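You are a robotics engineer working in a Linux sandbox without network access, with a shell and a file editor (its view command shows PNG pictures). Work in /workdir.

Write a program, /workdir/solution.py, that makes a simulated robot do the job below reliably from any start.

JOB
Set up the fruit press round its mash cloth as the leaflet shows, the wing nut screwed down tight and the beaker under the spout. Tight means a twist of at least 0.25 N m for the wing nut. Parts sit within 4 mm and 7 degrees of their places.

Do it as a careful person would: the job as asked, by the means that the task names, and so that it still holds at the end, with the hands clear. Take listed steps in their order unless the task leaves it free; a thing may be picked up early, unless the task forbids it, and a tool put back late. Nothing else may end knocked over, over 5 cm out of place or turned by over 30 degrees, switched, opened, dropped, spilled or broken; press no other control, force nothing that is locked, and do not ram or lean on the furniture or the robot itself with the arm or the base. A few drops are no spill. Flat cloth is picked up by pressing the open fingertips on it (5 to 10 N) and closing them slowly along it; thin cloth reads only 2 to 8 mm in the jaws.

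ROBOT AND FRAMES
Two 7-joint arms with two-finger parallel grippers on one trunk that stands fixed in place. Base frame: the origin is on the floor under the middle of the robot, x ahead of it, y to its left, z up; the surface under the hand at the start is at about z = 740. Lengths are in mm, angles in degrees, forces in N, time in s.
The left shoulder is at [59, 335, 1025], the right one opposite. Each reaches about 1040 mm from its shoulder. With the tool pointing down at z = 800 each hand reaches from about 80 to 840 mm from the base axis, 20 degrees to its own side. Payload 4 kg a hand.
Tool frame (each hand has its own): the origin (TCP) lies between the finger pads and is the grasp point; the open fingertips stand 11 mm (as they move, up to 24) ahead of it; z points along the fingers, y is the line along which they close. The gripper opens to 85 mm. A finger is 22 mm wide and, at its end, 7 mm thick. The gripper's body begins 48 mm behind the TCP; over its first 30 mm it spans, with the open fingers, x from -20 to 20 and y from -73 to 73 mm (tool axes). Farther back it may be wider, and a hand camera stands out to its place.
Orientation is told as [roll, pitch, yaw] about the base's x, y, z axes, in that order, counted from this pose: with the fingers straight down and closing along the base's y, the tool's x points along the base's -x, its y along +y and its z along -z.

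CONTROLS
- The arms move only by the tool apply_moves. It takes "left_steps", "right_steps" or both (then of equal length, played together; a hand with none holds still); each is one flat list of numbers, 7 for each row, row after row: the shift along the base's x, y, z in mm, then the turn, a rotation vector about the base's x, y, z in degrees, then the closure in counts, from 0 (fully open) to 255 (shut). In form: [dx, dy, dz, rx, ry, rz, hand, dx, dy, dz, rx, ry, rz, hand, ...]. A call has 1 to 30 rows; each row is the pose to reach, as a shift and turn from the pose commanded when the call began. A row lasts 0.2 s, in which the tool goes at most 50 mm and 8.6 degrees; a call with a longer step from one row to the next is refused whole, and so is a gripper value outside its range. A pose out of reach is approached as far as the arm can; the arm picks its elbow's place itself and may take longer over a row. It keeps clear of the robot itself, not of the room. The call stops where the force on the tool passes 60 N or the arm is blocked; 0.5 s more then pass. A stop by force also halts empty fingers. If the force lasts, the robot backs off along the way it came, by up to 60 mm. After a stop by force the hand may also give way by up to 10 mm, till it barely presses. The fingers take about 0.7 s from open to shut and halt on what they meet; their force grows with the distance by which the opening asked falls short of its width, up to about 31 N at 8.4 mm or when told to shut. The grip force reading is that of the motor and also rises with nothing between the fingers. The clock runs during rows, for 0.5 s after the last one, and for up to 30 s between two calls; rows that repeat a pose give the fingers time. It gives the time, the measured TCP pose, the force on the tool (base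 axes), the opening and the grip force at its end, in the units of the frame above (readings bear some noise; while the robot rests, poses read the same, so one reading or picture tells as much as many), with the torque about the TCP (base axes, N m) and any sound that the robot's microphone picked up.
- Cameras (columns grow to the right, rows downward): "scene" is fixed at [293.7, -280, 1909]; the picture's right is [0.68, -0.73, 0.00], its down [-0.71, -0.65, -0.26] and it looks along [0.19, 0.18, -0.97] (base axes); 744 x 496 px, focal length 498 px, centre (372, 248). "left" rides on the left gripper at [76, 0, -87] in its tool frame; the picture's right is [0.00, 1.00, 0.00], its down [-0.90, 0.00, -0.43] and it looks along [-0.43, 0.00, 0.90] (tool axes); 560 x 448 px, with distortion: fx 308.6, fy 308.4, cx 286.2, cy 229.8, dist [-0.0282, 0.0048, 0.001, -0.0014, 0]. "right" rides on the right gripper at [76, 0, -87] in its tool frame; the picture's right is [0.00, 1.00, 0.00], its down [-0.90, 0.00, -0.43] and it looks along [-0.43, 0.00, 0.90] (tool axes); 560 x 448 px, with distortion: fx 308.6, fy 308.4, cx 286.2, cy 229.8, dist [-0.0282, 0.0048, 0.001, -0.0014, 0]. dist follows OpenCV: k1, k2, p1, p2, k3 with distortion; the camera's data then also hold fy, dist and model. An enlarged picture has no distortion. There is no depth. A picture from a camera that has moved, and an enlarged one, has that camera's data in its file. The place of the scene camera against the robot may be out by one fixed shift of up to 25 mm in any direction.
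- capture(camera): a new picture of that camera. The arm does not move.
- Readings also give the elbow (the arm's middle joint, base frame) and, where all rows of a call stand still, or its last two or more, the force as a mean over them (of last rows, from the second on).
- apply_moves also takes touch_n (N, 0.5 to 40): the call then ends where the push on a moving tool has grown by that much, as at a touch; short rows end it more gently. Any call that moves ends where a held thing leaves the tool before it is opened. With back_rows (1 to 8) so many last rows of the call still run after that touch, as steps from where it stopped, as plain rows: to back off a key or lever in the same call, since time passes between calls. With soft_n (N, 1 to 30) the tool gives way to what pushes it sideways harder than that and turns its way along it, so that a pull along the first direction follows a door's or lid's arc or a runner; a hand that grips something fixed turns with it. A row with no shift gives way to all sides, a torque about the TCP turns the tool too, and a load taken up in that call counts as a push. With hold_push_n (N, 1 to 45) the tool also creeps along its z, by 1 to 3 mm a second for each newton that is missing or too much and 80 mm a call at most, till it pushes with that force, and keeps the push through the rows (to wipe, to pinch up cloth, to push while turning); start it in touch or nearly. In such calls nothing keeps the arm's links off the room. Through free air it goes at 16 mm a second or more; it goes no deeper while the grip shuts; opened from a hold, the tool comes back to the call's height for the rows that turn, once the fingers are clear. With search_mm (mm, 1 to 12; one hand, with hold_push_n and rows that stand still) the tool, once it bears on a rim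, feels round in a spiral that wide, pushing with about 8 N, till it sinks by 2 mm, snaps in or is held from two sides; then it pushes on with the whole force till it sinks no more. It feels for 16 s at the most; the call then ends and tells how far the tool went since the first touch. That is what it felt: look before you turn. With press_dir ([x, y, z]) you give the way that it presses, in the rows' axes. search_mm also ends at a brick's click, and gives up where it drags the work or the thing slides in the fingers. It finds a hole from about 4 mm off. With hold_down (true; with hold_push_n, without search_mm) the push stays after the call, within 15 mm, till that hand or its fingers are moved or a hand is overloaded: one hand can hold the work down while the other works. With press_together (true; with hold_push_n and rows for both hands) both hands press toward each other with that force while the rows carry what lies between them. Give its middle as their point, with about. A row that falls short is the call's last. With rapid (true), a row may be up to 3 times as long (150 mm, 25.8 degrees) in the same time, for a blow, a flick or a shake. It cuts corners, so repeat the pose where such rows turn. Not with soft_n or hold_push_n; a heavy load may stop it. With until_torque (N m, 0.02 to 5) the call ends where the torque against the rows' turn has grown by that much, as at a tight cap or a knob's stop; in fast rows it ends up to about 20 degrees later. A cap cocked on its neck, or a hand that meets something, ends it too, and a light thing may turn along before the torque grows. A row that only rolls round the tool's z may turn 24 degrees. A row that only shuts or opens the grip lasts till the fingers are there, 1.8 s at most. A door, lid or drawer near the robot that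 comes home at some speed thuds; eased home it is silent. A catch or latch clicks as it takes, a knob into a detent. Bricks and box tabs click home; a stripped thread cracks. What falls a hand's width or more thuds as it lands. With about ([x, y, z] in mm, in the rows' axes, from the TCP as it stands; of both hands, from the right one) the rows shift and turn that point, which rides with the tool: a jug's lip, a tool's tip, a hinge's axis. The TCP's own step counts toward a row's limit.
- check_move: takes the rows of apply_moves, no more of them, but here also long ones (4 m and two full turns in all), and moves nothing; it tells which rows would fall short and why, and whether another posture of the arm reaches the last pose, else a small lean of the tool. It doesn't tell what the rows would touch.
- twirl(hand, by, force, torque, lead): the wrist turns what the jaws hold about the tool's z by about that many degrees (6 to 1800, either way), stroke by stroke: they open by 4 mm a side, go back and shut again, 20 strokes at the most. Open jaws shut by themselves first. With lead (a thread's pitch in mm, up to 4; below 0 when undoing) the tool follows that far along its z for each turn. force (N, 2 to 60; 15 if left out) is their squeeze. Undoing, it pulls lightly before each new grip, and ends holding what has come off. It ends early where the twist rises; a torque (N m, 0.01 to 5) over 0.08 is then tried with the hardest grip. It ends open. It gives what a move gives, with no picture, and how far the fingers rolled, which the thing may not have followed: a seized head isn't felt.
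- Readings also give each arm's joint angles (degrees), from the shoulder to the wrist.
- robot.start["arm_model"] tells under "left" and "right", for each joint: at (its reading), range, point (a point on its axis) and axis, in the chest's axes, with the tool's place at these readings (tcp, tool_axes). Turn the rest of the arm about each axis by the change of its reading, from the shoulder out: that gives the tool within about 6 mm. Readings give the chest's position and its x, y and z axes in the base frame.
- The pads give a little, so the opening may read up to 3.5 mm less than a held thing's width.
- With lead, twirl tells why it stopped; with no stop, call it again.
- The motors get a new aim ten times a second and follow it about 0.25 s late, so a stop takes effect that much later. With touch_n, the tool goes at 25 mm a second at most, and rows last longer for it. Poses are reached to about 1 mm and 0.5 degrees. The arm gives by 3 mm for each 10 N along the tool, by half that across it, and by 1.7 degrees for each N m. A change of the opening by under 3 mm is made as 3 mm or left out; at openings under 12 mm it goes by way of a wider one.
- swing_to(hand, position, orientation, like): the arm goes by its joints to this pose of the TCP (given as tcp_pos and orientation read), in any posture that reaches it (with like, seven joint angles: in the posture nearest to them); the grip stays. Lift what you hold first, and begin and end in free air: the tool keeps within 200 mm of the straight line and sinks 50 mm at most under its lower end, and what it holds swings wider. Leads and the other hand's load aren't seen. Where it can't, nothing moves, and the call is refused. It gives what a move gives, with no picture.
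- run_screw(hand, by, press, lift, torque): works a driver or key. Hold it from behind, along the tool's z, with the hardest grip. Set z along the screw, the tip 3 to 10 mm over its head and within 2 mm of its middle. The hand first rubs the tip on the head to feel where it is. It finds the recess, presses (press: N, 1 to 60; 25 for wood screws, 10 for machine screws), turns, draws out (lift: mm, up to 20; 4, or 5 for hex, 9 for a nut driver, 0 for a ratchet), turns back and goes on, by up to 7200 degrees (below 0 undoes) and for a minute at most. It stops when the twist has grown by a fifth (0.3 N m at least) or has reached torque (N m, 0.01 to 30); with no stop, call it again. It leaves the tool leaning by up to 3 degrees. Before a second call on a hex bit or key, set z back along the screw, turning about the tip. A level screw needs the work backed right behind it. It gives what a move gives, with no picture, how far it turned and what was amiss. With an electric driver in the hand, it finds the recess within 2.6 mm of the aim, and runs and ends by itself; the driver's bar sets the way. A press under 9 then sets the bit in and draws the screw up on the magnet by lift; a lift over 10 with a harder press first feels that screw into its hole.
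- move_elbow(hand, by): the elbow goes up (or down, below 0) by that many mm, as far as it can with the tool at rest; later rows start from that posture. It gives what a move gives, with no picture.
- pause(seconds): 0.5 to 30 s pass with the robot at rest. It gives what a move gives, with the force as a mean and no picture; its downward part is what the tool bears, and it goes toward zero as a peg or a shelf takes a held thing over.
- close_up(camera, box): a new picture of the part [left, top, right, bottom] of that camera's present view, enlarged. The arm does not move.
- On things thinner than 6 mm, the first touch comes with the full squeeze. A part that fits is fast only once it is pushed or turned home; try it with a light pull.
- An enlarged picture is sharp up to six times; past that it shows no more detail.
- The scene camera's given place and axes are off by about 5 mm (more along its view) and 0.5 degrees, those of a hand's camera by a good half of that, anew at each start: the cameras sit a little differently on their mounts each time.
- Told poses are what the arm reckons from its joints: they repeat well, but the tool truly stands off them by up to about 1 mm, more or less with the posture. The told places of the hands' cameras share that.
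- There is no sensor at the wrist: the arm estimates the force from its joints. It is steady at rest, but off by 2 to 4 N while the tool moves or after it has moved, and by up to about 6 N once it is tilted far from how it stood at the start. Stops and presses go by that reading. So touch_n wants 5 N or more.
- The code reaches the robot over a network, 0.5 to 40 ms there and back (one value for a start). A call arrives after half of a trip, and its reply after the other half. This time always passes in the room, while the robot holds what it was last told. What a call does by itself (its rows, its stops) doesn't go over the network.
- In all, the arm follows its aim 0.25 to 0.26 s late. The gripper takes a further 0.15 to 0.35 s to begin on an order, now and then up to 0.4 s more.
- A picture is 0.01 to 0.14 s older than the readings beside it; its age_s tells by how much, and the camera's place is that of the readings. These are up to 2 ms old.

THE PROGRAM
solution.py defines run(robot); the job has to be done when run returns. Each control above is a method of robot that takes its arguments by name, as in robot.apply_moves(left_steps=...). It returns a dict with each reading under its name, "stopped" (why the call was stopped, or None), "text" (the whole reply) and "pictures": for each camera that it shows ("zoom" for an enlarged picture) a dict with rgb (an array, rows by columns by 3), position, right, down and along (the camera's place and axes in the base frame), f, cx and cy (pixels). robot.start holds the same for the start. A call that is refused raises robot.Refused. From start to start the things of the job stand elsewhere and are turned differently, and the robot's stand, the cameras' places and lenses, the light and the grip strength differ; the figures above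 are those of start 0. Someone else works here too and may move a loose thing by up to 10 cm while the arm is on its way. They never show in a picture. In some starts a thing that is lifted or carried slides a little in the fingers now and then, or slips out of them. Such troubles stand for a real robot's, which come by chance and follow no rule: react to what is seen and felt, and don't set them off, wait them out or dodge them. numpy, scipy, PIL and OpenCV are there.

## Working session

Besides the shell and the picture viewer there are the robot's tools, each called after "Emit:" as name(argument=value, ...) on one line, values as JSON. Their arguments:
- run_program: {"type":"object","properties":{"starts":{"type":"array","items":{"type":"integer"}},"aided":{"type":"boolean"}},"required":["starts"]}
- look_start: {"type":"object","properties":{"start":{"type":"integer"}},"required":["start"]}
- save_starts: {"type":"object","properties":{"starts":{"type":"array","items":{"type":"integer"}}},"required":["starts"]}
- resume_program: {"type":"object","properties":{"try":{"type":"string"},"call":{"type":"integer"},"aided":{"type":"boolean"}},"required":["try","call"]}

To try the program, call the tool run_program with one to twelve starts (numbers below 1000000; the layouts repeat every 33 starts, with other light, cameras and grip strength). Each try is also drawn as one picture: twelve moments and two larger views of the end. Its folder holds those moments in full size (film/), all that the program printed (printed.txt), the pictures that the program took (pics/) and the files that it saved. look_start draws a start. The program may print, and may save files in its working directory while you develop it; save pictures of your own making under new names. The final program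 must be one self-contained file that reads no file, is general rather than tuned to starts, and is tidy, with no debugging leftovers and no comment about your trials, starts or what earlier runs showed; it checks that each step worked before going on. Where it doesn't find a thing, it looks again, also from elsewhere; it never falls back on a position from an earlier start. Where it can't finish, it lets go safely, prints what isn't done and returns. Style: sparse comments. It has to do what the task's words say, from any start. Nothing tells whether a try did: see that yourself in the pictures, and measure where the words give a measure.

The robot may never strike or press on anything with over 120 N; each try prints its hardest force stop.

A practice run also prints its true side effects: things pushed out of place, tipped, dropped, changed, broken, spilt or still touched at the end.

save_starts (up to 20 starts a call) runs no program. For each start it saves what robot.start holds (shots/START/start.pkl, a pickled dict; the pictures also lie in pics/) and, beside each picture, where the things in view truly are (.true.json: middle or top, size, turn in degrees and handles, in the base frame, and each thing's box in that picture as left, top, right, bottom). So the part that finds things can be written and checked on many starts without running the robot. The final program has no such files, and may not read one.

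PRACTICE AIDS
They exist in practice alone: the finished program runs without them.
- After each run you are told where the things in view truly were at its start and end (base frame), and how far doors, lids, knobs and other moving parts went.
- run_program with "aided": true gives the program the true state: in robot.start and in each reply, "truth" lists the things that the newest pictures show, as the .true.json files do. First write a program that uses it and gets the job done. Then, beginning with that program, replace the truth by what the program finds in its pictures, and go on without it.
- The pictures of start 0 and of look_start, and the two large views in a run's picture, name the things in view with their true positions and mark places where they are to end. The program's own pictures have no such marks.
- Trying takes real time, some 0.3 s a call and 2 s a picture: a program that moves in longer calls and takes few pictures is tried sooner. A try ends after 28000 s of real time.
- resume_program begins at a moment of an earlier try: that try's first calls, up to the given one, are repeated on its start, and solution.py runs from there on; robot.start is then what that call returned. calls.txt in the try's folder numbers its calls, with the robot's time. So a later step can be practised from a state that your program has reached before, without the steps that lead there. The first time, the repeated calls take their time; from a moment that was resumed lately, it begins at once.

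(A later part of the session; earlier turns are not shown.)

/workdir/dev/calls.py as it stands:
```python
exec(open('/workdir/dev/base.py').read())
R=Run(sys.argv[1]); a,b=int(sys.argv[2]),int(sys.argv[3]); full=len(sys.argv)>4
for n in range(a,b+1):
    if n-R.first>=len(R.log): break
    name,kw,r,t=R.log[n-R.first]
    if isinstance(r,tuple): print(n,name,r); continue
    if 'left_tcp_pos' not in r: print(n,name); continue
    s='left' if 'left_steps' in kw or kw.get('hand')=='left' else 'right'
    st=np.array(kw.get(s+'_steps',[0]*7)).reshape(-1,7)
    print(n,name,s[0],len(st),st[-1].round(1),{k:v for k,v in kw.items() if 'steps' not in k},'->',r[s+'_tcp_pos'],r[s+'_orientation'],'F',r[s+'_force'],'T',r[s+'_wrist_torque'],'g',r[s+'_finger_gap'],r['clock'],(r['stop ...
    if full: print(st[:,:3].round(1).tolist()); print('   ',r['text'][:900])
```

```bash
cd /workdir && grep -h "gripped gap" runs/01*/notes.txt | awk '{print $4,$6}' | sort | uniq -c; grep -h VERIFY runs/01[4-9]*/notes.txt | cut -c1-170; grep -h "hold \[" runs/01[3-8]*/notes.txt | cut -c1-90 | awk 'NR%4==0'; python dev/calls.py 019 323 325 f | cut -c1-900
```

```text
     10 14.0 14
      1 26.6 27.6
      1 28.4 30
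      3 29.9 30
      1 50.0 49.5
      1 7.2 7
      1 7.9 7
      1 8.3 7
[96] VERIFY staple [ 0.25  0.89 -0.5   0.09 -0.15 -0.41] e0.69 level [-0.13  0.78 -0.01  0.   -0.   -0.16] e0.68
[119] VERIFY staple [-0.2   0.71 -0.52 -0.56  0.48 -0.33] e0.63 level [ 0.14  0.57 -0.01 -0.    0.01 -0.67] e0.63
[137] VERIFY half board [ 0.96 -0.14 -1.24  0.07 -0.65  0.01] e0.80 level [ 0.64  0.   -0.07 -0.02 -0.01 -0.14] e0.72
[156] VERIFY half board [-0.2  -0.84 -0.5  -1.03  0.98 -0.04] e0.62 level [ 0.11 -0.43 -0.06 -0.02  0.01  0.08] e0.56
[173] VERIFY lower block [ 0.37  1.01 -5.45 -0.   -0.98  0.44] e0.72 level [ 0.22  0.07 -0.02  0.   -0.01  0.11] e0.71
[138] VERIFY half board [ 0.76  0.    0.59 -0.05 -0.57 -0.27] e0.80 level [ 0.57  0.18  0.03  0.   -0.02 -0.39] e0.79
[162] VERIFY half board [ 0.33 -0.98  1.24 -1.    1.17  0.07] e0.54 level [ 1.29 -0.57 -0.01 -0.   -0.01  0.19] e0.63
[179] VERIFY lower block [-0.32 -0.83  1.29  0.26 -0.41  0.02] e0.75 level [-0.74 -0.76  0.05  0.    0.02 -0.03] e0.72
[198] VERIFY lower block [-0.04 -0.67  0.99  0.04 -0.02  0.05] e0.73 level [-0.27 -0.25  0.04  0.    0.01 -0.03] e0.71
[216] VERIFY upper block [ 0.57 -0.54  0.88 -0.11  0.27 -0.02] e0.86 level [ 0.57 -0.29  0.04  0.01  0.   -0.08] e0.84
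[235] VERIFY upper block [-0.32  0.15  0.97  0.64 -0.06 -0.09] e0.70 level [-0.46 -0.03  0.03 -0.   -0.   -0.18] e0.68
[253] VERIFY pressure plate [ 0.63 -0.39 -0.05 -0.12  1.47 -0.09] e0.87 level [ 1.05 -0.55  0.01 -0.01  0.04  0.06] e0.83
[48]   hold [-0.36  0.45  0.16  1.22  0.12 -0.64] e0.72/0.68 gap 7.9 f [-0.7 -1.2  5.3]
[67]   hold [-0.13 -0.18 -0.09  0.71  0.11  0.54] e0.55/0.51 gap 7.2 f [-0.2  0.9  0.3]
[89]   hold [ 4.64 -0.32 -2.73 -0.44 -5.6  -0.2 ] e0.81/0.77 gap 29.9 f [-0.1 -0.1  0.4]
[105]   hold [ 4.31 -0.43 -2.39 -0.83 -5.61 -0.04] e0.80/0.78 gap 29.9 f [ 0.5  0.1 -0.1]
[92]   hold [ 0.65  0.02  0.26  0.07 -0.37 -0.1 ] e0.65/0.44 gap 29.9 f [-2.3  1.   3.8]
[115]   hold [ 0.43  0.06  0.37  0.19  0.69 -0.27] e0.63/0.34 gap 29.9 f [ 0.5 -1.2  1.6]
[134]   hold [-0.04  0.06 -0.2   0.25  0.09 -0.14] e0.81/0.75 gap 14.0 f [ 0.2 -1.4 -0.5]
[153]   hold [ 0.49 -0.14 -0.08  0.03 -0.32 -0.18] e0.69/0.65 gap 14.0 f [-1.9 -1.   0.6]
[170]   hold [-0.58 -0.15 -0.63 -0.01  0.54 -0.2 ] e0.74/0.73 gap 14.0 f [-1.2 -2.3  4.4]
[127]   hold [-0.72  0.04 -0.41  0.19 -0.02 -0.16] e0.82/0.77 gap 14.0 f [ 0.2 -0.2 -1.7]
[147]   hold [ 0.2  -0.2   0.21 -0.12 -0.23  0.01] e0.79/0.74 gap 14.0 f [0.4 0.  0.4]
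[157]   hold [ 0.61 -1.64 -0.49 -3.9  -0.6  -0.41] e0.76/0.71 gap 14.4 f [-1.3 -0.9  1.9]
[174]   hold [-0.83 -0.19  0.04 -0.01  0.55 -0.24] e0.80/0.75 gap 14.0 f [-0.4  0.9  1.7]
[193]   hold [ 0.28 -0.15  0.14 -0.04  0.47 -0.13] e0.82/0.68 gap 14.0 f [-0.8 -1.7  1.8]
[211]   hold [ 0.23 -0.03 -0.47  0.02 -0.51 -0.18] e0.82/0.79 gap 14.0 f [-1.8 -0.4 -0.3]
[230]   hold [-0.25 -0.13 -0.16 -0.03  0.2   0.05] e0.64/0.57 gap 14.0 f [0.4 1.3 0.7]
[248]   hold [-0.28 -0.09 -0.07 -0.12 -0.26 -0.03] e0.80/0.74 gap 28.4 f [-0.8  0.1 -4. ]
[265]   hold [-0.57 -0.05 -0.48 -0.09  0.55  0.15] e0.69/0.67 gap 26.6 f [ 0.7  0.5 -2. ]
323 apply_moves r 3 [ -1.4   0.2 -12.7   0.    0.1   0.4  53. ] {} -> [730.1, -338.7, 818.5] [0.2, -8.2, 51.8] F [-0.6, -3.0, 0.0] T [0.26, -0.02, -0.12] g 67.3 627.9 
[[-0.7, 0.1, -6.3], [-1.4, 0.2, -12.7], [-1.4, 0.2, -12.7]]
    clock: 627.9
left_tcp_pos: [399.7, 570.0, 1079.7]
left_orientation: [-0.2, 0.2, 140.0]
left_force: [-0.5, -0.6, -1.5]
left_wrist_torque: [0.13, -0.08, 0.01]
left_finger_gap: 20.2
left_grasp_force: 0.0
left_joint angles: [-17.0, 14.5, 24.7, 84.4, -6.2, 82.2, 81.8]
left_elbow: [161.0, 367.0, 1431.8]
right_tcp_pos: [730.1, -338.7, 818.5]
right_orientation: [0.2, -8.2, 51.8]
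right_force: [-0.6, -3.0, 0.0]
right_wrist_torque: [0.26, -0.02, -0.12]
right_finger_gap: 67.3
right_grasp_force: 0.0
right_joint angles: [2.8, 58.2, 17.0, 55.9, -23.8, 64.6, -112.5]
right_elbow: [417.9, -318.0, 1245.0]
right joints allow a turn about the tool's z of: [70.0, -320.0]
chest position: [0.1, 0.1, 1024.8]
chest axes: [[1.0, 0.0, 0.0], [0.0, 1.0, 0.0], [0.0, 0.0, 1.0]]
324 apply_moves r 8 [  0.   0. -32.   0.   0.   0.  53.] {'touch_n': 8} -> [730.4, -338.5, 786.4] [0.2, -8.2, 51.8] F [-0.6, -2.8, 1.4] T [0.32, -0.09, -0.02] g 67.3 630.0 
[[0.0, 0.0, -4.6], [0.0, 0.0, -9.1], [0.0, 0.0, -13.7], [0.0, 0.0, -18.3], [0.0, 0.0, -22.9], [0.0, 0.0, -27.4], [0.0, 0.0, -32.0], [0.0, 0.0, -32.0]]
    clock: 630.0
left_tcp_pos: [399.7, 570.0, 1079.7]
left_orientation: [-0.2, 0.2, 140.0]
left_force: [-0.5, -0.6, -1.4]
left_wrist_torque: [0.13, -0.08, 0.0]
left_finger_gap: 20.2
left_grasp_force: 0.2
left_joint angles: [-17.0, 14.5, 24.7, 84.4, -6.2, 82.2, 81.8]
left_elbow: [161.0, 367.0, 1431.8]
right_tcp_pos: [730.4, -338.5, 786.4]
right_orientation: [0.2, -8.2, 51.8]
right_force: [-0.6, -2.8, 1.4]
right_wrist_torque: [0.32, -0.09, -0.02]
right_finger_gap: 67.3
right_grasp_force: 0.1
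right_joint angles: [2.7, 60.5, 16.5, 57.2, -24.5, 61.2, -111.6]
right_elbow: [427.1, -318.1, 1231.2]
right joints allow a turn about the tool's z of: [70.0, -320.0]
chest position: [0.1, 0.1, 1024.8]
chest axes: [[1.0, 0.0, 0.0], [0.0, 1.0, 0.0], [0.0, 0.0, 1.0]]
325 apply_moves r 2 [  0.   0.   0.   0.   0.   0. 117.] {} -> [730.4, -338.6, 786.6] [0.2, -8.2, 51.8] F [-0.6, -2.5, 1.5] T [0.28, -0.05, -0.03] g 50.0 631.5 
[[0.0, 0.0, 0.0], [0.0, 0.0, 0.0]]
    clock: 631.5
left_tcp_pos: [399.7, 570.0, 1079.7]
left_orientation: [-0.2, 0.2, 140.0]
left_force: [-0.5, -0.6, -1.4]
left_mean force: [-0.46, -0.57, -1.42]
left_wrist_torque: [0.11, -0.08, 0.0]
left_finger_gap: 20.2
left_grasp_force: 0.1
left_joint angles: [-17.0, 14.5, 24.7, 84.4, -6.2, 82.2, 81.8]
left_elbow: [161.0, 367.0, 1431.8]
right_tcp_pos: [730.4, -338.6, 786.6]
right_orientation: [0.2, -8.2, 51.8]
right_force: [-0.6, -2.5, 1.5]
right_mean force: [-0.63, -2.64, 1.48]
right_wrist_torque: [0.28, -0.05, -0.03]
right_finger_gap: 50.0
right_grasp_force: 18.3
right_joint angles: [2.8, 60.5, 16.6, 57.2, -24.5, 61.2, -111.6]
right_elbow: [427.1, -318.1, 1231.2]
right joints allow a turn about the tool's z of: [70.0, -320.0]
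chest position: [0.1, 0.1, 1024.8]
chest axes: [[1.0, 0.0, 0.0], [0.0, 1.0, 0.0], [0.0, 0.0, 1.0]]
```

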